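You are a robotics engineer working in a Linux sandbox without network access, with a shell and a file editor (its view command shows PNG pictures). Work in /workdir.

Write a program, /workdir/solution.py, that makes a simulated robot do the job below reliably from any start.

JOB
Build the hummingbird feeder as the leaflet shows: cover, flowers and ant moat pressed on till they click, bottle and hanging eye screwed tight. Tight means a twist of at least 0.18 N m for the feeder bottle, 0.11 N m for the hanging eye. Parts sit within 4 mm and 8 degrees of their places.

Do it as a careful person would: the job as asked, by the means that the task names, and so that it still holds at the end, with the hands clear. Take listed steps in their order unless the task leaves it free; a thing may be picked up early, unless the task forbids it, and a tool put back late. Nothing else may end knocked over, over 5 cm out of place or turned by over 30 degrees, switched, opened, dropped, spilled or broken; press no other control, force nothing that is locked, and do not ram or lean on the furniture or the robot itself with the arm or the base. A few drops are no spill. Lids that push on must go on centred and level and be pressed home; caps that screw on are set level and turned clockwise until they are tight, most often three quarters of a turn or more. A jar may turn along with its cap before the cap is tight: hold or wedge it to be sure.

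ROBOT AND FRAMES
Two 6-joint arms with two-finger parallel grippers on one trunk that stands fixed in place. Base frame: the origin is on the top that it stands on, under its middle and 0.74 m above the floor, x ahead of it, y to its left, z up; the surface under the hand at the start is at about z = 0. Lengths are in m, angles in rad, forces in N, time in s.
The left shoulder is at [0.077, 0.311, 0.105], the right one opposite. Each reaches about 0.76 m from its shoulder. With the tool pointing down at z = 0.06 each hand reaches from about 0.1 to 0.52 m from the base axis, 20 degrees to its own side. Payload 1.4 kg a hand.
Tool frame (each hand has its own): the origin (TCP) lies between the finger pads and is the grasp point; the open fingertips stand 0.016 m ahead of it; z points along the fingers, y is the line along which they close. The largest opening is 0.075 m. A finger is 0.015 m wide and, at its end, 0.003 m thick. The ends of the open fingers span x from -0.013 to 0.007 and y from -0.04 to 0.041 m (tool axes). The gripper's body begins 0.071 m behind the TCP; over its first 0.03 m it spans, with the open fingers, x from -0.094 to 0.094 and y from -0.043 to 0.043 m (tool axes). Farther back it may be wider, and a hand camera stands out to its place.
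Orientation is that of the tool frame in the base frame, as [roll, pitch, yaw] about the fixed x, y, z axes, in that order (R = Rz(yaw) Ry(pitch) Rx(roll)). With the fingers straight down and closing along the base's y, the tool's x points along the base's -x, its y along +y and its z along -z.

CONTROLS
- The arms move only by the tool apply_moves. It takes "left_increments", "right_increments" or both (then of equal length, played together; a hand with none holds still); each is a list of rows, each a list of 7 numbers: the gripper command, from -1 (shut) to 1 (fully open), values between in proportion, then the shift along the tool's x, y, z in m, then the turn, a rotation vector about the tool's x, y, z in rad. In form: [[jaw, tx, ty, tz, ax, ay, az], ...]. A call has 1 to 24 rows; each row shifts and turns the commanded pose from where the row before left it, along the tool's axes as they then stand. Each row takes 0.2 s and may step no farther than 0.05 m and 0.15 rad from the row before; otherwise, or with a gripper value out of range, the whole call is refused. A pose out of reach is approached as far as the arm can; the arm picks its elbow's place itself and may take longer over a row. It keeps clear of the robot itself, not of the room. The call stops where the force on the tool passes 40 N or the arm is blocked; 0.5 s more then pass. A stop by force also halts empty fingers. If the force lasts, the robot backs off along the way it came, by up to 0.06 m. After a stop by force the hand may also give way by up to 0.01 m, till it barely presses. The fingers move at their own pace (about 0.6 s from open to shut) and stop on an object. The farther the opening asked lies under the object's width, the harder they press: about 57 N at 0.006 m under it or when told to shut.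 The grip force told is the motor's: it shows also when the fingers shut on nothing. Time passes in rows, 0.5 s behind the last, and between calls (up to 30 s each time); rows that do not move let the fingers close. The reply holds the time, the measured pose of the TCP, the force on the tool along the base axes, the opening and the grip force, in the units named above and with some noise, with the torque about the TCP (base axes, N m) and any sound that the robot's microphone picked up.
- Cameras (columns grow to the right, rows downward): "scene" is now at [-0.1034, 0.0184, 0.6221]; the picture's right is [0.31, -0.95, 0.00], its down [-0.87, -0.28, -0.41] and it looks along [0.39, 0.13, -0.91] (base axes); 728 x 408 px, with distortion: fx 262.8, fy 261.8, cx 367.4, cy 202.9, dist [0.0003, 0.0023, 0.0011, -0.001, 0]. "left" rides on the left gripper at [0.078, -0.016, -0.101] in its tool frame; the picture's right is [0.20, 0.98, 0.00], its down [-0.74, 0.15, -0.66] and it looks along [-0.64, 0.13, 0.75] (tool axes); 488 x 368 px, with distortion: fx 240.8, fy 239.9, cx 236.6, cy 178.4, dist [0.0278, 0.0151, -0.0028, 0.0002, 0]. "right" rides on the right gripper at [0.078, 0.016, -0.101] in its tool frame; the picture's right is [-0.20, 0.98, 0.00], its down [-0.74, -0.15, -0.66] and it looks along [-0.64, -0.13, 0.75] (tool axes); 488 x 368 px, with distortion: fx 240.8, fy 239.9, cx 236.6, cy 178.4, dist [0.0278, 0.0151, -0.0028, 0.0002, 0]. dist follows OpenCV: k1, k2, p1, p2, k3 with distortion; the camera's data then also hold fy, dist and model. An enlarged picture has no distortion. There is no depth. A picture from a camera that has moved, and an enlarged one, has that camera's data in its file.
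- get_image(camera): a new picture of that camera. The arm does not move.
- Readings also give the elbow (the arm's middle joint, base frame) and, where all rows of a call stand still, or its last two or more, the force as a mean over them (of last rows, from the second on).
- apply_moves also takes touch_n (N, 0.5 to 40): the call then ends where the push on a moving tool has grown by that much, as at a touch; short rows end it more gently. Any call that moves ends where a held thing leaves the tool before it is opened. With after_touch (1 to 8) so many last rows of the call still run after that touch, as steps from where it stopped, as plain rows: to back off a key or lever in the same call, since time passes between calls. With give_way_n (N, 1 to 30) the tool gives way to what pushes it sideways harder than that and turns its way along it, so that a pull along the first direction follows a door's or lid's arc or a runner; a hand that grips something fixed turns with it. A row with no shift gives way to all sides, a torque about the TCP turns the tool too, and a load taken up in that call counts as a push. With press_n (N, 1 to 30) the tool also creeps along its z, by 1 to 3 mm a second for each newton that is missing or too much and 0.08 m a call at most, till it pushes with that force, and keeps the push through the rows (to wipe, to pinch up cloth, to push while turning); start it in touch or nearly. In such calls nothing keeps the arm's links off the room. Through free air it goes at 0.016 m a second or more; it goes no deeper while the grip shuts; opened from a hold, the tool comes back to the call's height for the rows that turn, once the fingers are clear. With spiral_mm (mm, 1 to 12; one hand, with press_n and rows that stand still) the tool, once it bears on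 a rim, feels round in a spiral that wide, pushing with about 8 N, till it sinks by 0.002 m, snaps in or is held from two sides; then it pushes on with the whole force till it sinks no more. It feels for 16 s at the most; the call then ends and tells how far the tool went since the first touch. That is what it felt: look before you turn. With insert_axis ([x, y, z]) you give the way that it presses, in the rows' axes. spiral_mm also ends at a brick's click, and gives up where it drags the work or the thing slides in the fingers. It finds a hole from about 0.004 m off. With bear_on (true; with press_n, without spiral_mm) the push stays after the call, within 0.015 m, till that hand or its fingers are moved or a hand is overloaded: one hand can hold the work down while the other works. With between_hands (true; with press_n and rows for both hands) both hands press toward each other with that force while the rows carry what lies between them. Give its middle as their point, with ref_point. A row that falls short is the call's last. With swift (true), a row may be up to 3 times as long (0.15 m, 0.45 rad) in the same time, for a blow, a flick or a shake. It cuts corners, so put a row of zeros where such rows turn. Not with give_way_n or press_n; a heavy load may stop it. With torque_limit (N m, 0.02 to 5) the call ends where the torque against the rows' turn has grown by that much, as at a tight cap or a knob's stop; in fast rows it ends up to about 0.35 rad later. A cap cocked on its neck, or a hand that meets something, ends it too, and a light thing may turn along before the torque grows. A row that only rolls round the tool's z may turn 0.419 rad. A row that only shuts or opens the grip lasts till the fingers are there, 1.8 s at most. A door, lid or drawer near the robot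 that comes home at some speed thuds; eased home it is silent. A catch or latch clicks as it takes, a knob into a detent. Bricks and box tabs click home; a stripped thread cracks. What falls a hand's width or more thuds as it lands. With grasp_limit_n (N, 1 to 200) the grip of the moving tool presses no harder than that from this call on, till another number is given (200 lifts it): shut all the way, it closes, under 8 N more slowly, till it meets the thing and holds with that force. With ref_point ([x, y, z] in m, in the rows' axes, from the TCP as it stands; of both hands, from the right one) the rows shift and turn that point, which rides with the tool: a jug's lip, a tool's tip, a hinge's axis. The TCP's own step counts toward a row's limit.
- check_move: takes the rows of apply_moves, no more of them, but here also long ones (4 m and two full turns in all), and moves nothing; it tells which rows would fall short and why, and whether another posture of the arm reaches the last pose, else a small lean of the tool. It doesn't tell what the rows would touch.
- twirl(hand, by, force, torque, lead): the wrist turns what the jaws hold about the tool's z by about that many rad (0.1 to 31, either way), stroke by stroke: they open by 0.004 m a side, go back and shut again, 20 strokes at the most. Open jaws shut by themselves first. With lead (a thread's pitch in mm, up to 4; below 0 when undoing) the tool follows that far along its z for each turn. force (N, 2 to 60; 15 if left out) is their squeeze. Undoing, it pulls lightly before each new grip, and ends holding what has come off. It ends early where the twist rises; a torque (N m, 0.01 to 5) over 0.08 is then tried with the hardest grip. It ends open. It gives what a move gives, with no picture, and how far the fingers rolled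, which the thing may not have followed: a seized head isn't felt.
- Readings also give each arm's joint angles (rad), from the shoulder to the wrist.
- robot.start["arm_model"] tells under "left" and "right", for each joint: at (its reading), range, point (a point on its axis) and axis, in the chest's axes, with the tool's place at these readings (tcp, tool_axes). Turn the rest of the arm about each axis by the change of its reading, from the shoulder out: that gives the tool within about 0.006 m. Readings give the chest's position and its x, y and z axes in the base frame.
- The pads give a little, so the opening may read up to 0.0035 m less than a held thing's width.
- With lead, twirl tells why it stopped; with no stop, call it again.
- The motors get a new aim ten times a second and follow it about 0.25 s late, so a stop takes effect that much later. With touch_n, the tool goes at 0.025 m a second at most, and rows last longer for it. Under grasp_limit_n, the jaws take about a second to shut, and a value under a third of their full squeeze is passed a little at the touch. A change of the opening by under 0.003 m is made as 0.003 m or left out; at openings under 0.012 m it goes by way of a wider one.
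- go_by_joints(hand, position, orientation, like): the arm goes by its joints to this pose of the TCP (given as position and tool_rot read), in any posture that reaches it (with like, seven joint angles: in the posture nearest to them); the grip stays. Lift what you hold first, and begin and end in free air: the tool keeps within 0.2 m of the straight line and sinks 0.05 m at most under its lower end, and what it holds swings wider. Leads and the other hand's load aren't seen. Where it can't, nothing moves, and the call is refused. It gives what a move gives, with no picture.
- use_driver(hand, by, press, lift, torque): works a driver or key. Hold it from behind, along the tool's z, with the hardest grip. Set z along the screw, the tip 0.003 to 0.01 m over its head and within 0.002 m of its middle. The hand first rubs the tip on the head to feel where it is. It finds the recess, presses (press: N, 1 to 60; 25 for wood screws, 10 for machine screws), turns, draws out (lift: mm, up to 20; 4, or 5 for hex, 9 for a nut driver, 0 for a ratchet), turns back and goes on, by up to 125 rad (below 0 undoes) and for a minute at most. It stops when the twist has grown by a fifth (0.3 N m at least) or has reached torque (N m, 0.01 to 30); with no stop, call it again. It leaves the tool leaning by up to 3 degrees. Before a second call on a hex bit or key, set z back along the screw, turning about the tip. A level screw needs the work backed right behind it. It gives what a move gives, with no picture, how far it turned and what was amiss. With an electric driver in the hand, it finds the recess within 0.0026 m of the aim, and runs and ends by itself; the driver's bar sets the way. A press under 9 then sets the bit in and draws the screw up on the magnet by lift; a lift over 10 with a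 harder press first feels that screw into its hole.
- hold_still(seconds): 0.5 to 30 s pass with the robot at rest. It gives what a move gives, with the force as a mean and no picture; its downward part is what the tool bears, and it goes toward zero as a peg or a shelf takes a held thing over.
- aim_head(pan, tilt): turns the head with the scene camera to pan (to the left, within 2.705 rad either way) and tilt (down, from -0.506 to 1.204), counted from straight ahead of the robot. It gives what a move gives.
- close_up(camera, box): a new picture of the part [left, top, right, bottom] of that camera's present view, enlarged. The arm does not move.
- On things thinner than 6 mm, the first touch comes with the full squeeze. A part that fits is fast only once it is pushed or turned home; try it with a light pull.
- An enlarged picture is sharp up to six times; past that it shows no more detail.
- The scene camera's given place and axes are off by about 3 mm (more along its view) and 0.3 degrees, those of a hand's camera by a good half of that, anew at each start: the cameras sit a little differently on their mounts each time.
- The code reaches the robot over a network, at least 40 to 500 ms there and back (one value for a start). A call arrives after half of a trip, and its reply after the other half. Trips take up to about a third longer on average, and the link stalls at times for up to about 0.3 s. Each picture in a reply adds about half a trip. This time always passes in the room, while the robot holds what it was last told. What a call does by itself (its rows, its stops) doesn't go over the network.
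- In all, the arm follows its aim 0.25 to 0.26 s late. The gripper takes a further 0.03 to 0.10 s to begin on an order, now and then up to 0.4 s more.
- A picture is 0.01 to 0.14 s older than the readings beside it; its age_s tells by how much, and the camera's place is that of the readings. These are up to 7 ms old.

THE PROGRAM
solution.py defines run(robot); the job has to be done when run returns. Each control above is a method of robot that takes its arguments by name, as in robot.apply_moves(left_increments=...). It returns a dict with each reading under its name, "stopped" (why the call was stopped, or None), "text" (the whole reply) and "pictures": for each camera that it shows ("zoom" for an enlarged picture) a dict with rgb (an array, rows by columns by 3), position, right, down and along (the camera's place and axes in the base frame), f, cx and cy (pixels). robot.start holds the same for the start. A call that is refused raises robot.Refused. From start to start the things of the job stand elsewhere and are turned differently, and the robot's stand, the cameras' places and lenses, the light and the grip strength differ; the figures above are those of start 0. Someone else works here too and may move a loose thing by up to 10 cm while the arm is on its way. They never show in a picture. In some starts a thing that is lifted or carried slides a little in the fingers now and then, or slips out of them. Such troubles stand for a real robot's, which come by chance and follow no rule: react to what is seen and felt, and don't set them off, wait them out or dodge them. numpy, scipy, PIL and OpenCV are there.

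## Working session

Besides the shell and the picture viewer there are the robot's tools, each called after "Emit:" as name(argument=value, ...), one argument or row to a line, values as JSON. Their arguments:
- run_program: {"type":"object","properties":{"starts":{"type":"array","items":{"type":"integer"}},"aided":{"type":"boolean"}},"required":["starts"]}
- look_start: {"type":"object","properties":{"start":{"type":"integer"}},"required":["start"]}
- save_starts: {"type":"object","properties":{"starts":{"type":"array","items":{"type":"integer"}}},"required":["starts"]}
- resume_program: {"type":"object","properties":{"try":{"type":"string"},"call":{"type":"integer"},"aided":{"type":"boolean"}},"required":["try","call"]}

Start 0 reads:
time_s: 0.0
left_position: [0.2663, 0.4672, 0.1128]
left_tool_rot: [3.14, -0.014, -3.119]
left_ft_force: [0.1, 0.8, 0.8]
left_moment: [0.03, 0.0, -0.04]
left_grip_width: 0.0749
left_finger_force: 0.1
left_joint angles: [-0.586, 0.124, 0.0, 1.745, 1.285, 1.58, -0.564]
left_elbow: [0.1041, 0.3292, 0.3671]
right_position: [0.3991, -0.2935, 0.1211]
right_tool_rot: [3.131, -0.018, 3.134]
right_ft_force: [-0.1, 0.4, 1.0]
right_moment: [-0.02, -0.04, -0.01]
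right_grip_width: 0.0749
right_finger_force: 0.1
right_joint angles: [0.01, 0.454, 0.0, 1.285, 1.421, 1.56, 0.019]
right_elbow: [0.196, -0.298, 0.342]
chest position: [-0.0, -0.0001, 0.1049]
chest axes: [[1.0, 0.0, 0.0], [0.0, 1.0, 0.0], [0.0, 0.0, 1.0]]
head pan, tilt: [0.314, 1.15]
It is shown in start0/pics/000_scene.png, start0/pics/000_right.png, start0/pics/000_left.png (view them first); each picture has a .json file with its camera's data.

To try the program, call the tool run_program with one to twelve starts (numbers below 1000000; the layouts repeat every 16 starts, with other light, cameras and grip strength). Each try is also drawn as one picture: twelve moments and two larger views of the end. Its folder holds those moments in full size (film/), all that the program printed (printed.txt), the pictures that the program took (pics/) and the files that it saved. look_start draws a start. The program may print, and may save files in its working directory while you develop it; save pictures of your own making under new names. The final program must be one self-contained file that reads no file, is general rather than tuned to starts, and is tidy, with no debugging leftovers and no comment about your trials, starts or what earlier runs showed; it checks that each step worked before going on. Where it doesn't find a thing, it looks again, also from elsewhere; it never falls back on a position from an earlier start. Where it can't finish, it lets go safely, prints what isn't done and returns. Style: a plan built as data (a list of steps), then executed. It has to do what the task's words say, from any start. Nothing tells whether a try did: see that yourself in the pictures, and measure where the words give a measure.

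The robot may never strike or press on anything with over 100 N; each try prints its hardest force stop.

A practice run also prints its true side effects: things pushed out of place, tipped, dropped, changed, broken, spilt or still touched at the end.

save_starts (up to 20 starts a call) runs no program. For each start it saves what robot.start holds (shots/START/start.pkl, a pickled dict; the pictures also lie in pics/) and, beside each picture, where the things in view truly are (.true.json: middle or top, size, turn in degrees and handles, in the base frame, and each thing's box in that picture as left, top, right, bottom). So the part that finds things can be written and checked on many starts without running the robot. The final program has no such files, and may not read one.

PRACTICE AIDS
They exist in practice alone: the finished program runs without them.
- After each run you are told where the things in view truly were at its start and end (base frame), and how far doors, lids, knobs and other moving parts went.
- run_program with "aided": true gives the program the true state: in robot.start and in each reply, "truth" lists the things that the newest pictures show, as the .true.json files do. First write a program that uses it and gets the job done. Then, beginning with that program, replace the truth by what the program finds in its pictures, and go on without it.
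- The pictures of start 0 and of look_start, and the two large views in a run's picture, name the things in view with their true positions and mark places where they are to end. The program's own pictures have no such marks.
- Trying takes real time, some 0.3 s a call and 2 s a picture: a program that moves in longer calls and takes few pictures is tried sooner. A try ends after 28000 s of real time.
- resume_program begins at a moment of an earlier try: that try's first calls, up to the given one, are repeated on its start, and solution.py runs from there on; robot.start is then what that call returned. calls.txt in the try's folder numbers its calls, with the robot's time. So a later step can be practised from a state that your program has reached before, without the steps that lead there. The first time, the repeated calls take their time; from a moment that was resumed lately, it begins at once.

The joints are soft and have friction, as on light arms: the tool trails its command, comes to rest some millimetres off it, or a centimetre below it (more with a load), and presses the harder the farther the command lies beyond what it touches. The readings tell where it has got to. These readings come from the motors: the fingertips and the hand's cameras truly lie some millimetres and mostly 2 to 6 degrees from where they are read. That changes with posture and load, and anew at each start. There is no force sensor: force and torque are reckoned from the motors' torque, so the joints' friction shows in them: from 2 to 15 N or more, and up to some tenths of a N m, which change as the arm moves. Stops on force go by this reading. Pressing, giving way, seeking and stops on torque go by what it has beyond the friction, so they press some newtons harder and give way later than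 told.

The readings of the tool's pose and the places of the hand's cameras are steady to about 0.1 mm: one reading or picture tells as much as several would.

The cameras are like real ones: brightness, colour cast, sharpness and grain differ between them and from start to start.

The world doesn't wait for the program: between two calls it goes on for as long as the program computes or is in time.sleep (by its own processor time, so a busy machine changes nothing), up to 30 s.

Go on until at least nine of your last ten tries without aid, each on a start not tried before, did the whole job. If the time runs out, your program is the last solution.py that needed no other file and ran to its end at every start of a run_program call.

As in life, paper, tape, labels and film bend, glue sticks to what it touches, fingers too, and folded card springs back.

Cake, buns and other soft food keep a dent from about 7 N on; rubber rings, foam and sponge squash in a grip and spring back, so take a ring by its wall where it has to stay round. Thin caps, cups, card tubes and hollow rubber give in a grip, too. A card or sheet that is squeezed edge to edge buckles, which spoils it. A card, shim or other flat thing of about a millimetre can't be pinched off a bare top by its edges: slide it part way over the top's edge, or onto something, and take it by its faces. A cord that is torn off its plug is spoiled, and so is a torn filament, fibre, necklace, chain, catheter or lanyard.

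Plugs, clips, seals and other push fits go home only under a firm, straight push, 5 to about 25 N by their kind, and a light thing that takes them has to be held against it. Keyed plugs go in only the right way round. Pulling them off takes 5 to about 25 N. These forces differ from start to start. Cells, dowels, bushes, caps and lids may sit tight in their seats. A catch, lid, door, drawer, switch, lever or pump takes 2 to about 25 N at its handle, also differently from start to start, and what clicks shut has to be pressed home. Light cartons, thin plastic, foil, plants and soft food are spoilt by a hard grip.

```bash
cd /workdir && ls -laR . | head -50 && cat start0/pics/*.json; nproc; free -g; python3 -c "import cv2, scipy, numpy; print(cv2.__version__, scipy.__version__, numpy.__version__)"
```

```text
.:
total 16
drwxr-xr-x  4 agent agent 4096 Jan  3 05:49 .
drwxr-xr-x 22 root  root  4096 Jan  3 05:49 ..
drwxr-xr-x  2 agent agent 4096 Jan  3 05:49 pics
drwxr-xr-x  3 agent agent 4096 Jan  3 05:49 start0

./pics:
total 8
drwxr-xr-x 2 agent agent 4096 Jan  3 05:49 .
drwxr-xr-x 4 agent agent 4096 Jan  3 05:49 ..

./start0:
total 12
drwxr-xr-x 3 agent agent 4096 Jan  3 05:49 .
drwxr-xr-x 4 agent agent 4096 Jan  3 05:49 ..
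drwxr-xr-x 2 agent agent 4096 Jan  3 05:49 pics

./start0/pics:
total 892
drwxr-xr-x 2 agent agent   4096 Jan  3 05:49 .
drwxr-xr-x 3 agent agent   4096 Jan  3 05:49 ..
-rw-r--r-- 1 agent agent    275 Jan  1  1970 000_left.json
-rw-r--r-- 1 agent agent 213955 Jan  1  1970 000_left.png
-rw-r--r-- 1 agent agent    277 Jan  1  1970 000_right.json
-rw-r--r-- 1 agent agent 251277 Jan  1  1970 000_right.png
-rw-r--r-- 1 agent agent    273 Jan  1  1970 000_scene.json
-rw-r--r-- 1 agent agent 420246 Jan  1  1970 000_scene.png
{"position": [0.1906, 0.4488, 0.2132], "right": [-0.225, 0.9744, 0.0034], "down": [0.7434, 0.1694, 0.6471], "along": [0.6299, 0.1481, -0.7625], "f": 240.8, "cx": 236.6, "cy": 178.4, "fy": 239.9, "dist": [0.0278, 0.0151, -0.0028, 0.0002, 0], "model": "radial", "age_s": 0.088}{"position": [0.3238, -0.2769, 0.224], "right": [0.2109, 0.9775, 0.0067], "down": [0.7478, -0.1658, 0.6429], "along": [0.6295, -0.1306, -0.7659], "f": 240.8, "cx": 236.6, "cy": 178.4, "fy": 239.9, "dist": [0.0278, 0.0151, -0.0028, 0.0002, 0], "model": "radial", "age_s": 0.088}{"position": [-0.1034, 0.0184, 0.6221], "right": [0.309, -0.9511, 0.0], "down": [-0.868, -0.282, -0.4087], "along": [0.3887, 0.1263, -0.9127], "f": 262.8, "cx": 367.4, "cy": 202.9, "fy": 261.8, "dist": [0.0003, 0.0023, 0.0011, -0.001, 0], "model": "radial", "age_s": 0.084}2
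               total        used        free      shared  buff/cache   available
Mem:               3           0           3           0           0           3
Swap:              0           0           0
4.12.0 1.16.1 2.3.5
```

View /workdir/start0/pics/000_scene.png

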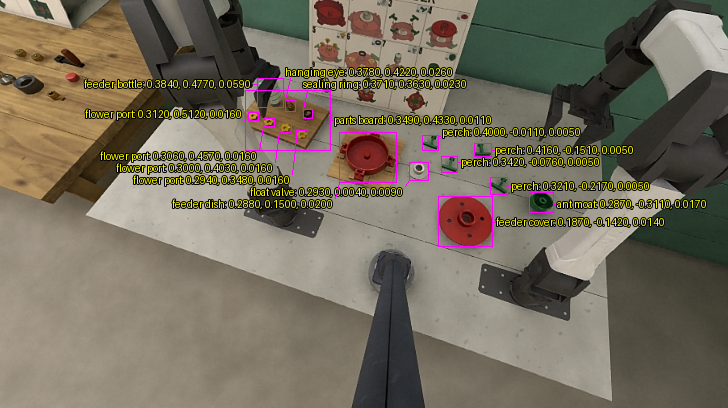

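View /workdir/start0/pics/000_right.png

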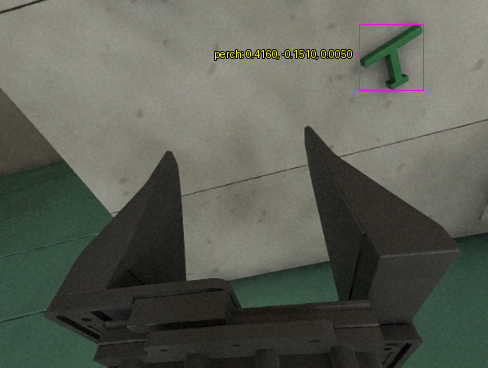

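View /workdir/start0/pics/000_left.png

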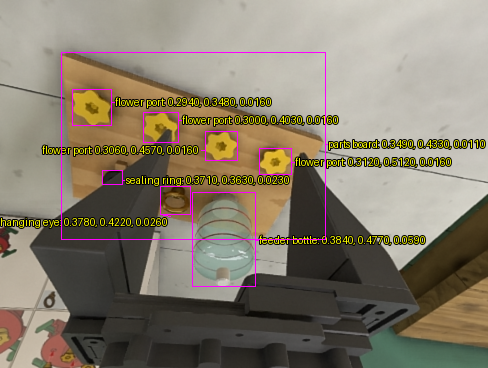

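Emit:
save_starts(
  starts=[0,1,2,3,4,5,6,7,8,9,10,11,12,13,14,15],
)

```text
shots/0: start.pkl, pics/000_scene.true.json, pics/000_right.true.json, pics/000_left.true.json
shots/1: start.pkl, pics/000_scene.true.json, pics/000_right.true.json, pics/000_left.true.json
shots/2: start.pkl, pics/000_scene.true.json, pics/000_right.true.json, pics/000_left.true.json
shots/3: start.pkl, pics/000_scene.true.json, pics/000_right.true.json, pics/000_left.true.json
shots/4: start.pkl, pics/000_scene.true.json, pics/000_right.true.json, pics/000_left.true.json
shots/5: start.pkl, pics/000_scene.true.json, pics/000_right.true.json, pics/000_left.true.json
shots/6: start.pkl, pics/000_scene.true.json, pics/000_right.true.json, pics/000_left.true.json
shots/7: start.pkl, pics/000_scene.true.json, pics/000_right.true.json, pics/000_left.true.json
shots/8: start.pkl, pics/000_scene.true.json, pics/000_right.true.json, pics/000_left.true.json
start 9: the simulator could not run this start; take another
shots/10: start.pkl, pics/000_scene.true.json, pics/000_right.true.json, pics/000_left.true.json
shots/11: start.pkl, pics/000_scene.true.json, pics/000_right.true.json, pics/000_left.true.json
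shots/12: start.pkl, pics/000_scene.true.json, pics/000_right.true.json, pics/000_left.true.json
shots/13: start.pkl, pics/000_scene.true.json, pics/000_right.true.json, pics/000_left.true.json
shots/14: start.pkl, pics/000_scene.true.json, pics/000_right.true.json, pics/000_left.true.json
shots/15: start.pkl, pics/000_scene.true.json, pics/000_right.true.json, pics/000_left.true.json
```

```bash
cd /workdir && cat > solution.py <<'EOF'
import numpy as np, pickle
def run(robot):
    s=robot.start
    for k,v in s.items():
        if k!='pictures': print(k, v)
    print([a for a in dir(robot)])
    r=robot.aim_head(pan=0.15, tilt=0.75)
    print(r['text'], r['pictures'].keys())
    r=robot.get_image(camera='scene')
    print({k:v for k,v in r['pictures']['scene'].items() if k!='rgb'})
    r=robot.close_up(camera='scene', box=[280,110,460,230])
    print(r['text'])
    print({k:v for k,v in r['pictures']['zoom'].items() if k!='rgb'}, r['pictures']['zoom']['rgb'].shape)
EOF
```

```text
(no output)
```

Emit:
run_program(
  starts=[0],
  aided=true,
)

```text
start 0: the program ran to its end; ended at 2 s after 3 calls; force stops 0; side effects: none; picture: runs/002_start0/film.png
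truly, at the start (base frame, m): float valve middle [0.293, 0.004, 0.009], turned -90.0 degrees; perch middle [0.4, -0.011, 0.005], turned 173.0 degrees; perch middle [0.342, -0.076, 0.005], turned 175.0 degrees; perch middle [0.416, -0.151, 0.005], turned -162.0 degrees; perch middle [0.321, -0.217, 0.005], turned 159.0 degrees; sealing ring middle [0.371, 0.363, 0.023], turned -96.0 degrees; feeder cover middle [0.187, -0.142, 0.014], turned -113.0 degrees; flower port middle [0.312, 0.512, 0.016], turned -96.0 degrees; flower port middle [0.306, 0.457, 0.016], turned -96.0 degrees; flower port middle [0.3, 0.403, 0.016], turned -96.0 degrees; flower port middle [0.294, 0.348, 0.016], turned -96.0 degrees; feeder bottle middle [0.384, 0.477, 0.059], turned -96.0 degrees; ant moat middle [0.287, -0.311, 0.017], turned -99.0 degrees; hanging eye middle [0.378, 0.422, 0.026], turned -96.0 degrees; parts board middle [0.349, 0.433, 0.011], turned -96.0 degrees; feeder dish middle [0.288, 0.15, 0.02], turned -90.0 degrees
truly, at the end (base frame, m): float valve middle [0.293, 0.004, 0.009], turned -90.0 degrees; perch middle [0.4, -0.011, 0.005], turned 173.0 degrees; perch middle [0.342, -0.076, 0.005], turned 175.0 degrees; perch middle [0.416, -0.151, 0.005], turned -162.0 degrees; perch middle [0.321, -0.217, 0.005], turned 159.0 degrees; sealing ring middle [0.371, 0.363, 0.023], turned -96.0 degrees; feeder cover middle [0.187, -0.142, 0.014], turned -113.0 degrees; flower port middle [0.312, 0.512, 0.016], turned -96.0 degrees; flower port middle [0.306, 0.457, 0.016], turned -96.0 degrees; flower port middle [0.3, 0.403, 0.016], turned -96.0 degrees; flower port middle [0.294, 0.348, 0.016], turned -96.0 degrees; feeder bottle middle [0.384, 0.477, 0.059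], turned -96.0 degrees; ant moat middle [0.287, -0.311, 0.017], turned -99.0 degrees; hanging eye middle [0.378, 0.422, 0.026], turned -96.0 degrees; parts board middle [0.349, 0.433, 0.011], turned -96.0 degrees; feeder dish middle [0.288, 0.15, 0.02], turned -90.0 degrees
, [0.03491, 3.05433], [-1.53589, 1.53589], [0.03491, 3.10669], [-2.05949, 2.05949]], 'point': [[0.06, -0.3, -0.0409], [0.08, -0.2997, 0.0], [0.08, -0.2997, 0.0], [0.1957, -0.2984, 0.2373], [0.4473, -0.2956, 0.2555], [0.4855, -0.2952, 0.1808], [0.4454, -0.2953, 0.1462]], 'axis': [[0.0, 0.0, 1.0], [-0.0113, 0.9999, 0.0], [0.0, 0.0, 0.0], [-0.0113, 0.9999, 0.0], [-0.0113, 0.9999, 0.0], [-0.9998, -0.0113, 0.0172], [-0.0173, 0.0105, -0.9998]], 'slides': [False, False, False, False, False, False, False], 'tcp': [0.3992, -0.2936, 0.016], 'tool_axes': [[-0.9998, 0.0077, 0.0174], [0.0079, 0.9999, 0.0103], [-0.0173, 0.0105, -0.9998]]}}
['Refused', '__class__', '__copy__', '__deepcopy__', '__delattr__', '__dict__', '__dir__', '__doc__', '__eq__', '__firstlineno__', '__format__', '__ge__', '__getattr__', '__getattribute__', '__getstate__', '__gt__', '__hash__', '__init__', '__init_subclass__', '__le__', '__lt__', '__module__', '__ne__', '__new__', '__reduce__', '__reduce_ex__', '__repr__', '__setattr__', '__sizeof__', '__static_attributes__', '__str__', '__subclasshook__', '__weakref__', '_answer', '_n', 'start']
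time_s: 1.4
left_position: [0.2662, 0.4674, 0.1128]
left_tool_rot: [3.14, -0.014, -3.119]
left_ft_force: [0.1, 0.0, 0.1]
left_moment: [0.03, -0.01, 0.02]
left_grip_width: 0.0749
left_finger_force: 0.0
left_joint angles: [-0.588, 0.124, 0.0, 1.745, 1.285, 1.58, -0.564]
left_elbow: [0.1041, 0.3292, 0.3671]
right_position: [0.3991, -0.2932, 0.1211]
right_tool_rot: [3.131, -0.018, 3.134]
right_ft_force: [-0.2, -0.2, 0.4]
right_moment: [-0.02, -0.03, 0.01]
right_grip_width: 0.0749
right_finger_force: 0.0
right_joint angles: [0.012, 0.454, 0.0, 1.285, 1.419, 1.56, 0.019]
right_elbow: [0.196, -0.298, 0.342]
chest position: [-0.0, -0.0001, 0.1049]
chest axes: [[1.0, 0.0, 0.0], [0.0, 1.0, 0.0], [0.0, 0.0, 1.0]]
head pan, tilt: [0.15, 0.75] dict_keys([])
{'position': array([-0.0781,  0.0124,  0.6509]), 'right': array([ 0.1501, -0.9887,  0.    ]), 'down': array([-0.6747, -0.1025, -0.731 ]), 'along': array([ 0.7227,  0.1097, -0.6824]), 'f': 262.8, 'cx': 367.4, 'cy': 202.9, 'fy': 261.8, 'dist': array([ 0.0003,  0.0023,  0.0011, -0.001 ,  0.    ]), 'model': 'radial', 'age_s': 0.083}
3.39 times; it has an f, cx and cy of its own
{'position': array([-0.0781,  0.0124,  0.6509]), 'right': array([ 0.1501, -0.9887,  0.    ]), 'down': array([-0.6746, -0.1024, -0.731 ]), 'along': array([ 0.7227,  0.1097, -0.6824]), 'f': 890.5, 'cx': 354.7, 'cy': 316.4, 'age_s': 0.1} (409, 728, 3)
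```

```bash
cd /workdir && ls -R runs/002_start0 | head -40; cat runs/002_start0/printed.txt | head -60; cat runs/002_start0/calls.txt; cat shots/0/pics/000_scene.true.json
```

```text
runs/002_start0:
calls.txt
film
film.png
pics
printed.txt
solution.py

runs/002_start0/film:
00_0s.png
01_0s.png
02_0s.png
03_1s.png
04_1s.png
05_1s.png
06_1s.png
07_1s.png
08_1s.png
09_2s.png
10_2s.png
11_2s.png

runs/002_start0/pics:
000_left.json
000_left.png
000_right.json
000_right.png
000_scene.json
000_scene.png
002_scene.json
002_scene.png
003_zoom.json
003_zoom.png
stopped None
text time_s: 0.0
left_position: [0.2663, 0.4672, 0.1128]
left_tool_rot: [3.14, -0.014, -3.119]
left_ft_force: [0.1, 0.8, 0.8]
left_moment: [0.03, 0.0, -0.04]
left_grip_width: 0.0749
left_finger_force: 0.1
left_joint angles: [-0.586, 0.124, 0.0, 1.745, 1.285, 1.58, -0.564]
left_elbow: [0.1041, 0.3292, 0.3671]
right_position: [0.3991, -0.2935, 0.1211]
right_tool_rot: [3.131, -0.018, 3.134]
right_ft_force: [-0.1, 0.4, 1.0]
right_moment: [-0.02, -0.04, -0.01]
right_grip_width: 0.0749
right_finger_force: 0.1
right_joint angles: [0.01, 0.454, 0.0, 1.285, 1.421, 1.56, 0.019]
right_elbow: [0.196, -0.298, 0.342]
chest position: [-0.0, -0.0001, 0.1049]
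chest axes: [[1.0, 0.0, 0.0], [0.0, 1.0, 0.0], [0.0, 0.0, 1.0]]
head pan, tilt: [0.314, 1.15]
time_s 0.0
left_position [0.2663, 0.4672, 0.1128]
left_tool_rot [3.14, -0.014, -3.119]
left_ft_force [0.1, 0.8, 0.8]
left_moment [0.03, 0.0, -0.04]
left_grip_width 0.0749
left_finger_force 0.1
left_joint angles [-0.586, 0.124, 0.0, 1.745, 1.285, 1.58, -0.564]
left_elbow [0.1041, 0.3292, 0.3671]
right_position [0.3991, -0.2935, 0.1211]
right_tool_rot [3.131, -0.018, 3.134]
right_ft_force [-0.1, 0.4, 1.0]
right_moment [-0.02, -0.04, -0.01]
right_grip_width 0.0749
right_finger_force 0.1
right_joint angles [0.01, 0.454, 0.0, 1.285, 1.421, 1.56, 0.019]
right_elbow [0.196, -0.298, 0.342]
chest position [-0.0, -0.0001, 0.1049]
chest axes [[1.0, 0.0, 0.0], [0.0, 1.0, 0.0], [0.0, 0.0, 1.0]]
head pan, tilt [0.314, 1.15]
truth [{'name': 'float valve', 'centre': [0.293, 0.004, 0.009], 'size': [0.054, 0.054, 0.018], 'yaw': -90.0, 'tilt': 0, 'foot_top_z': [0.0, 0.018]}, {'name': 'perch', 'centre': [0.4, -0.011, 0.005], 'size': [0.039, 0.044, 0.01], 'yaw': 173.0, 'tilt': 0, 'foot_top_z': [0.0, 0.01]}, {'name': 'perch', 'centre': [0.342, -0.076, 0.005], 'size': [0.039, 0.044, 0.01], 'yaw': 175.0, 'tilt': 0, 'foot_top_z': [0.0, 0.01]}, {'name': 'perch', 'centre': [0.416, -0.151, 0.005], 'size': [0.039, 0.044, 0.01], 'yaw': -162.0, 'tilt': 0, 'foot_top_z': [0.0, 0.01]}, {'name': 'perch', 'centre': [0.321, -0.217, 0.005], 'size': [0.039, 0.044, 0.01], 'yaw': 159.0, 'tilt': 0, 'foot_top_z': [0.0, 0.01]}, {'name': 'sealing ring', 'centre': [0.371, 0.363, 0.023], 'size': [0.029, 0.029, 0.004], 'yaw': -96.0, 'tilt': 0, 'foot_top_z': [0.021, 0.025]}, {'name': 'feeder cover', 'centre': [0.187, -0.142, 0.014], 'size': [0.133, 0.133, 0.028], 'yaw': -113.0, 'tilt': 0, 'foot_top_z': [0.0, 0.028]}, {'name':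 'flower port', 'centre': [0.312, 0.512, 0.016], 'size': [0.028, 0.028, 0.019], 'yaw': -96.0, 'tilt': 0, 'foot_top_z': [0.006, 0.025]}, {'name': 'flower port', 'centre': [0.306, 0.457, 0.016], 'size': [0.028, 0.028, 0.019], 'yaw': -96.0, 'tilt': 0, 'foot_top_z': [0.006, 0.025]}, {'name': 'flower port', 'centre': [0.3, 0.403, 0.016], 'size': [0.028, 0.028, 0.019], 'yaw': -96.0, 'tilt': 0, 'foot_top_z': [0.006, 0.025]}, {'name': 'flower port', 'centre': [0.294, 0.348, 0.016], 'size': [0.028, 0.028, 0.019], 'yaw': -96.0, 'tilt': 0, 'foot_top_z': [0.006, 0.025]}, {'name': 'feeder bottle', 'centre': [0.384, 0.477, 0.059], 'size': [0.056, 0.056, 0.109], 'yaw': -96.0, 'tilt': 0, 'foot_top_z': [0.004, 0.113]}, {'name': 'ant moat', 'centre': [0.287, -0.311, 0.017], 'size': [0.05, 0.05, 0.033], 'yaw': -99.0, 'tilt': 0, 'foot_top_z': [0.0, 0.033]}, {'name': 'hanging eye', 'centre': [0.378, 0.422, 0.026], 'size': [0.033, 0.016, 0.045], 'yaw': -96.0, 'tilt': 0, 'foot_top_z': [0.004, 0.049]}, {'name': 'parts board', 'centre': [0.349, 0.433, 0.011], 'size': [0.23, 0.15, 0.021], 'yaw': -96.0, 'tilt': 0, 'foot_top_z': [0.0, 0.021]}, {'name': 'feeder dish', 'centre': [0.288, 0.15, 0.02], 'size': [0.156, 0.156, 0.028], 'yaw': -90.0, 'tilt': 0, 'foot_top_z': [0.006, 0.034]}]
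arm_model {'left': {'at': [-0.58695, 0.12392, 0.0, 1.74481, 1.28439, 1.57935, -0.56409], 'range': [[-2.58309, 3.01942], [-1.53589, 2.05949], [0.0, 0.0], [0.03491, 3.05433], [-1.53589, 1.53589], [0.03491, 3.10669], [-2.05949, 2.05949]], 'point': [[0.06, 0.3, -0.0409], [0.0767, 0.3111, 0.0], [0.0767, 0.3111, 0.0], [0.1038, 0.3291, 0.262], [0.3135, 0.4686, 0.2474], [0.3457, 0.49, 0.173], [0.3123, 0.4681, 0.1381]], 'axis': [[0.0, 0.0, -1.0], [-0.5538, 0.8327, 0.0], [0.0, 0.0, 0.0], [-0.5538, 0.8327, 0.0], [-0.5538, 0.8327, 0.0], [0.8326, 0.5537, -0.0115], [0.0143, -0.0007, 0.9999]], 'slides': [False, False, False, False, False, False, False], 'tcp': [0.2664, 0.4672, 0.0078], 'tool_axes': [[-0.9996, -0.0227, 0.0143], [-0.0226, 0.9997, 0.001], [-0.0143, 0.0007, -0.9999]]}, 'right': {'at': [0.01117, 0.45379, 0.0, 1.28509, 1.42, 1.56015, 0.01902], 'range': [[-2.58309, 3.01942], [-1.53589, 2.05949], [0.0, 0.0], [0.03491, 3.05433], [-1.53589, 1.53589], [0.03491, 3.10669], [-2.05949, 2.05949]], 'point': [[0.06, -0.3, -0.0409], [0.08, -0.2997, 0.0], [0.08, -0.2997, 0.0], [0.1957, -0.2984, 0.2373], [0.4473, -0.2956, 0.2555], [0.4855, -0.2952, 0.1808], [0.4454, -0.2953, 0.1462]], 'axis': [[0.0, 0.0, 1.0], [-0.0113, 0.9999, 0.0], [0.0, 0.0, 0.0], [-0.0113, 0.9999, 0.0], [-0.0113, 0.9999, 0.0], [-0.9998, -0.0113, 0.0172], [-0.0173, 0.0105, -0.9998]], 'slides': [False, False, False, False, False, False, False], 'tcp': [0.3992, -0.2936, 0.016], 'tool_axes': [[-0.9998, 0.0077, 0.0174], [0.0079, 0.9999, 0.0103], [-0.0173, 0.0105, -0.9998]]}}
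['Refused', '__class__', '__copy__', '__deepcopy__', '__delattr__', '__dict__', '__dir__', '__doc__', '__eq__', '__firstlineno__', '__format__', '__ge__', '__getattr__', '__getattribute__', '__getstate__', '__gt__', '__hash__', '__init__', '__init_subclass__', '__le__', '__lt__', '__module__', '__ne__', '__new__', '__reduce__', '__reduce_ex__', '__repr__', '__setattr__', '__sizeof__', '__static_attributes__', '__str__', '__subclasshook__', '__weakref__', '_answer', '_n', 'start']
time_s: 1.4
left_position: [0.2662, 0.4674, 0.1128]
left_tool_rot: [3.14, -0.014, -3.119]
left_ft_force: [0.1, 0.0, 0.1]
left_moment: [0.03, -0.01, 0.02]
left_grip_width: 0.0749
left_finger_force: 0.0
left_joint angles: [-0.588, 0.124, 0.0, 1.745, 1.285, 1.58, -0.564]
left_elbow: [0.1041, 0.3292, 0.3671]
right_position: [0.3991, -0.2932, 0.1211]
right_tool_rot: [3.131, -0.018, 3.134]
right_ft_force: [-0.2, -0.2, 0.4]
right_moment: [-0.02, -0.03, 0.01]
right_grip_width: 0.0749
right_finger_force: 0.0
right_joint angles: [0.012, 0.454, 0.0, 1.285, 1.419, 1.56, 0.019]
1 1.4 s aim_head
2 1.5 s get_image
3 1.6 s close_up
{"time_s": 0.0, "things": [{"name": "float valve", "centre": [0.293, 0.004, 0.009], "size": [0.054, 0.054, 0.018], "yaw": -90.0, "tilt": 0, "foot_top_z": [0.0, 0.018], "box": [409, 162, 428, 180]}, {"name": "perch", "centre": [0.4, -0.011, 0.005], "size": [0.039, 0.044, 0.01], "yaw": 173.0, "tilt": 0, "foot_top_z": [0.0, 0.01], "box": [422, 135, 438, 150]}, {"name": "perch", "centre": [0.342, -0.076, 0.005], "size": [0.039, 0.044, 0.01], "yaw": 175.0, "tilt": 0, "foot_top_z": [0.0, 0.01], "box": [441, 156, 457, 172]}, {"name": "perch", "centre": [0.416, -0.151, 0.005], "size": [0.039, 0.044, 0.01], "yaw": -162.0, "tilt": 0, "foot_top_z": [0.0, 0.01], "box": [474, 143, 491, 156]}, {"name":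 "perch", "centre": [0.321, -0.217, 0.005], "size": [0.039, 0.044, 0.01], "yaw": 159.0, "tilt": 0, "foot_top_z": [0.0, 0.01], "box": [490, 177, 507, 194]}, {"name": "sealing ring", "centre": [0.371, 0.363, 0.023], "size": [0.029, 0.029, 0.004], "yaw": -96.0, "tilt": 0, "foot_top_z": [0.021, 0.025], "box": [303, 109, 312, 118]}, {"name": "feeder cover", "centre": [0.187, -0.142, 0.014], "size": [0.133, 0.133, 0.028], "yaw": -113.0, "tilt": 0, "foot_top_z": [0.0, 0.028], "box": [438, 196, 492, 246]}, {"name": "flower port", "centre": [0.312, 0.512, 0.016], "size": [0.028, 0.028, 0.019], "yaw": -96.0, "tilt": 0, "foot_top_z": [0.006, 0.025], "box": [248, 112, 258, 120]}, {"name": "flower port", "centre": [0.306, 0.457, 0.016], "size": [0.028, 0.028, 0.019], "yaw": -96.0, "tilt": 0, "foot_top_z": [0.006, 0.025], "box": [263, 118, 274, 126]}, {"name": "flower port", "centre": [0.3, 0.403, 0.016], "size": [0.028, 0.028, 0.019], "yaw": -96.0, "tilt": 0, "foot_top_z": [0.006, 0.025], "box": [279, 123, 291, 132]}, {"name": "flower port", "centre": [0.294, 0.348, 0.016], "size": [0.028, 0.028, 0.019], "yaw": -96.0, "tilt": 0, "foot_top_z": [0.006, 0.025], "box": [296, 130, 307, 139]}, {"name": "feeder bottle", "centre": [0.384, 0.477, 0.059], "size": [0.056, 0.056, 0.109], "yaw": -96.0, "tilt": 0, "foot_top_z": [0.004, 0.113], "box": [257, 78, 283, 107]}, {"name": "ant moat", "centre": [0.287, -0.311, 0.017], "size": [0.05, 0.05, 0.033], "yaw": -99.0, "tilt": 0, "foot_top_z": [0.0, 0.033], "box": [529, 192, 553, 212]}, {"name": "hanging eye", "centre": [0.378, 0.422, 0.026], "size": [0.033, 0.016, 0.045], "yaw": -96.0, "tilt": 0, "foot_top_z": [0.004, 0.049], "box": [285, 100, 295, 111]}, {"name": "parts board", "centre": [0.349, 0.433, 0.011], "size": [0.23, 0.15, 0.021], "yaw":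 -96.0, "tilt": 0, "foot_top_z": [0.0, 0.021], "box": [245, 90, 330, 150]}, {"name": "feeder dish", "centre": [0.288, 0.15, 0.02], "size": [0.156, 0.156, 0.028], "yaw": -90.0, "tilt": 0, "foot_top_z": [0.006, 0.034], "box": [339, 132, 396, 182]}]}
```

View /workdir/runs/002_start0/film.png

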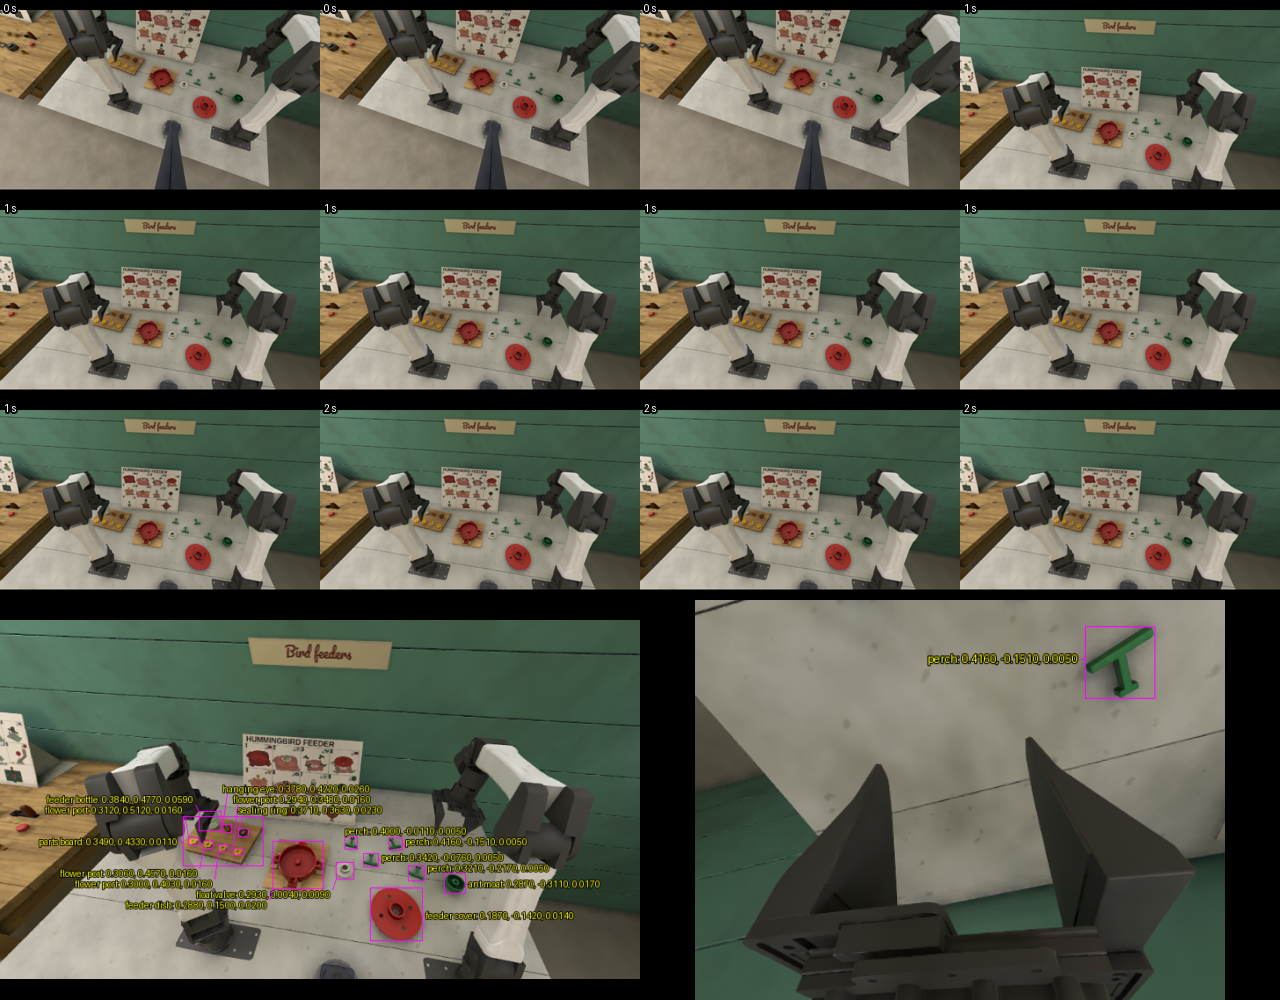

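```bash
cd /workdir && cat > solution.py <<'EOF'
import numpy as np, pickle
def run(robot):
    r=robot.aim_head(pan=0.15, tilt=0.75)
    for box in ([262,124,432,236],[272,128,362,178],[335,130,425,180],[272,160,362,210],[335,162,425,212],[272,186,362,236],[335,188,425,238]):
        r=robot.close_up(camera='scene', box=box)
        print(r['text'])
    r=robot.aim_head(pan=0.314, tilt=1.15)
    for box in ([315,125,435,192],[405,125,525,192],[430,180,560,250],[230,75,350,150]):
        r=robot.close_up(camera='scene', box=box)
        print(r['text'])
    for box in ([340,10,440,100],):
        r=robot.close_up(camera='right', box=box)
    for box in ([60,70,200,175],[90,150,210,240],[160,180,300,290]):
        r=robot.close_up(camera='left', box=box)
EOF
```

```text
(no output)
```

Emit:
run_program(
  starts=[0],
  aided=true,
)

```text
start 0: the program ran to its end; ended at 5 s after 17 calls; force stops 0; side effects: none; picture: runs/003_start0/film.png
truly, at the start (base frame, m): float valve middle [0.293, 0.004, 0.009], turned -90.0 degrees; perch middle [0.4, -0.011, 0.005], turned 173.0 degrees; perch middle [0.342, -0.076, 0.005], turned 175.0 degrees; perch middle [0.416, -0.151, 0.005], turned -162.0 degrees; perch middle [0.321, -0.217, 0.005], turned 159.0 degrees; sealing ring middle [0.371, 0.363, 0.023], turned -96.0 degrees; feeder cover middle [0.187, -0.142, 0.014], turned -113.0 degrees; flower port middle [0.312, 0.512, 0.016], turned -96.0 degrees; flower port middle [0.306, 0.457, 0.016], turned -96.0 degrees; flower port middle [0.3, 0.403, 0.016], turned -96.0 degrees; flower port middle [0.294, 0.348, 0.016], turned -96.0 degrees; feeder bottle middle [0.384, 0.477, 0.059], turned -96.0 degrees; ant moat middle [0.287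, -0.311, 0.017], turned -99.0 degrees; hanging eye middle [0.378, 0.422, 0.026], turned -96.0 degrees; parts board middle [0.349, 0.433, 0.011], turned -96.0 degrees; feeder dish middle [0.288, 0.15, 0.02], turned -90.0 degrees
truly, at the end (base frame, m): float valve middle [0.293, 0.004, 0.009], turned -90.0 degrees; perch middle [0.4, -0.011, 0.005], turned 173.0 degrees; perch middle [0.342, -0.076, 0.005], turned 175.0 degrees; perch middle [0.416, -0.151, 0.005], turned -162.0 degrees; perch middle [0.321, -0.217, 0.005], turned 159.0 degrees; sealing ring middle [0.371, 0.363, 0.023], turned -96.0 degrees; feeder cover middle [0.187, -0.142, 0.014], turned -113.0 degrees; flower port middle [0.312, 0.512, 0.016], turned -96.0 degrees; flower port middle [0.306, 0.457, 0.016], turned -96.0 degrees; flower port middle [0.3, 0.403, 0.016], turned -96.0 degrees; flower port middle [0.294, 0.348, 0.016], turned -96.0 degrees; feeder bottle middle [0.384, 0.477, 0.059], turned -96.0 degrees; ant moat middle [0.287, -0.311, 0.017], turned -99.0 degrees; hanging eye middle [0.378, 0.422, 0.026], turned -96.0 degrees; parts board middle [0.349, 0.433, 0.011], turned -96.0 degrees; feeder dish middle [0.288, 0.15, 0.02], turned -90.0 degrees
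3.63 times; it has an f, cx and cy of its own
8.10 times; it has an f, cx and cy of its own
8.08 times; it has an f, cx and cy of its own
8.10 times; it has an f, cx and cy of its own
8.09 times; it has an f, cx and cy of its own
8.10 times; it has an f, cx and cy of its own
8.09 times; it has an f, cx and cy of its own
6.06 times; it has an f, cx and cy of its own
6.05 times; it has an f, cx and cy of its own
5.59 times; it has an f, cx and cy of its own
5.42 times; it has an f, cx and cy of its own
```

```bash
cd /workdir && ls runs/003_start0/pics; mkdir -p tmp; cat > mont.py <<'EOF'
import sys, cv2, numpy as np
def mont(files, cols, out, scale=1.0, label=True):
    ims=[cv2.imread(f) if isinstance(f,str) else f for f in files]
    if scale!=1: ims=[cv2.resize(i,None,fx=scale,fy=scale,interpolation=cv2.INTER_AREA if scale<1 else cv2.INTER_CUBIC) for i in ims]
    h=max(i.shape[0] for i in ims); w=max(i.shape[1] for i in ims)
    rows=(len(ims)+cols-1)//cols
    M=np.zeros((rows*h,cols*w,3),np.uint8)
    for k,i in enumerate(ims):
        r,c=divmod(k,cols); M[r*h:r*h+i.shape[0],c*w:c*w+i.shape[1]]=i
        if label and isinstance(files[k],str):
            cv2.putText(M,'/'.join(files[k].split('/')[-3::2])[-34:-4],(c*w+3,r*h+12),0,0.4,(0,255,255),1)
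    cv2.imwrite(out,M)
if __name__=='__main__':
    mont(sys.argv[4:],int(sys.argv[2]),sys.argv[1],float(sys.argv[3]))
EOF
python3 mont.py tmp/a.png 2 1 runs/003_start0/pics/00[3-8]_zoom.png; python3 mont.py tmp/b.png 2 1 runs/003_start0/pics/01[0-3]_zoom.png;  python3 mont.py tmp/c.png 2 1 runs/003_start0/pics/01[4-7]_zoom.png; python3 mont.py tmp/d.png 1 2 runs/003_start0/pics/002_zoom.png
```

```text
000_left.json
000_left.png
000_right.json
000_right.png
000_scene.json
000_scene.png
002_zoom.json
002_zoom.png
003_zoom.json
003_zoom.png
004_zoom.json
004_zoom.png
005_zoom.json
005_zoom.png
006_zoom.json
006_zoom.png
007_zoom.json
007_zoom.png
008_zoom.json
008_zoom.png
010_zoom.json
010_zoom.png
011_zoom.json
011_zoom.png
012_zoom.json
012_zoom.png
013_zoom.json
013_zoom.png
014_zoom.json
014_zoom.png
015_zoom.json
015_zoom.png
016_zoom.json
016_zoom.png
017_zoom.json
017_zoom.png
```

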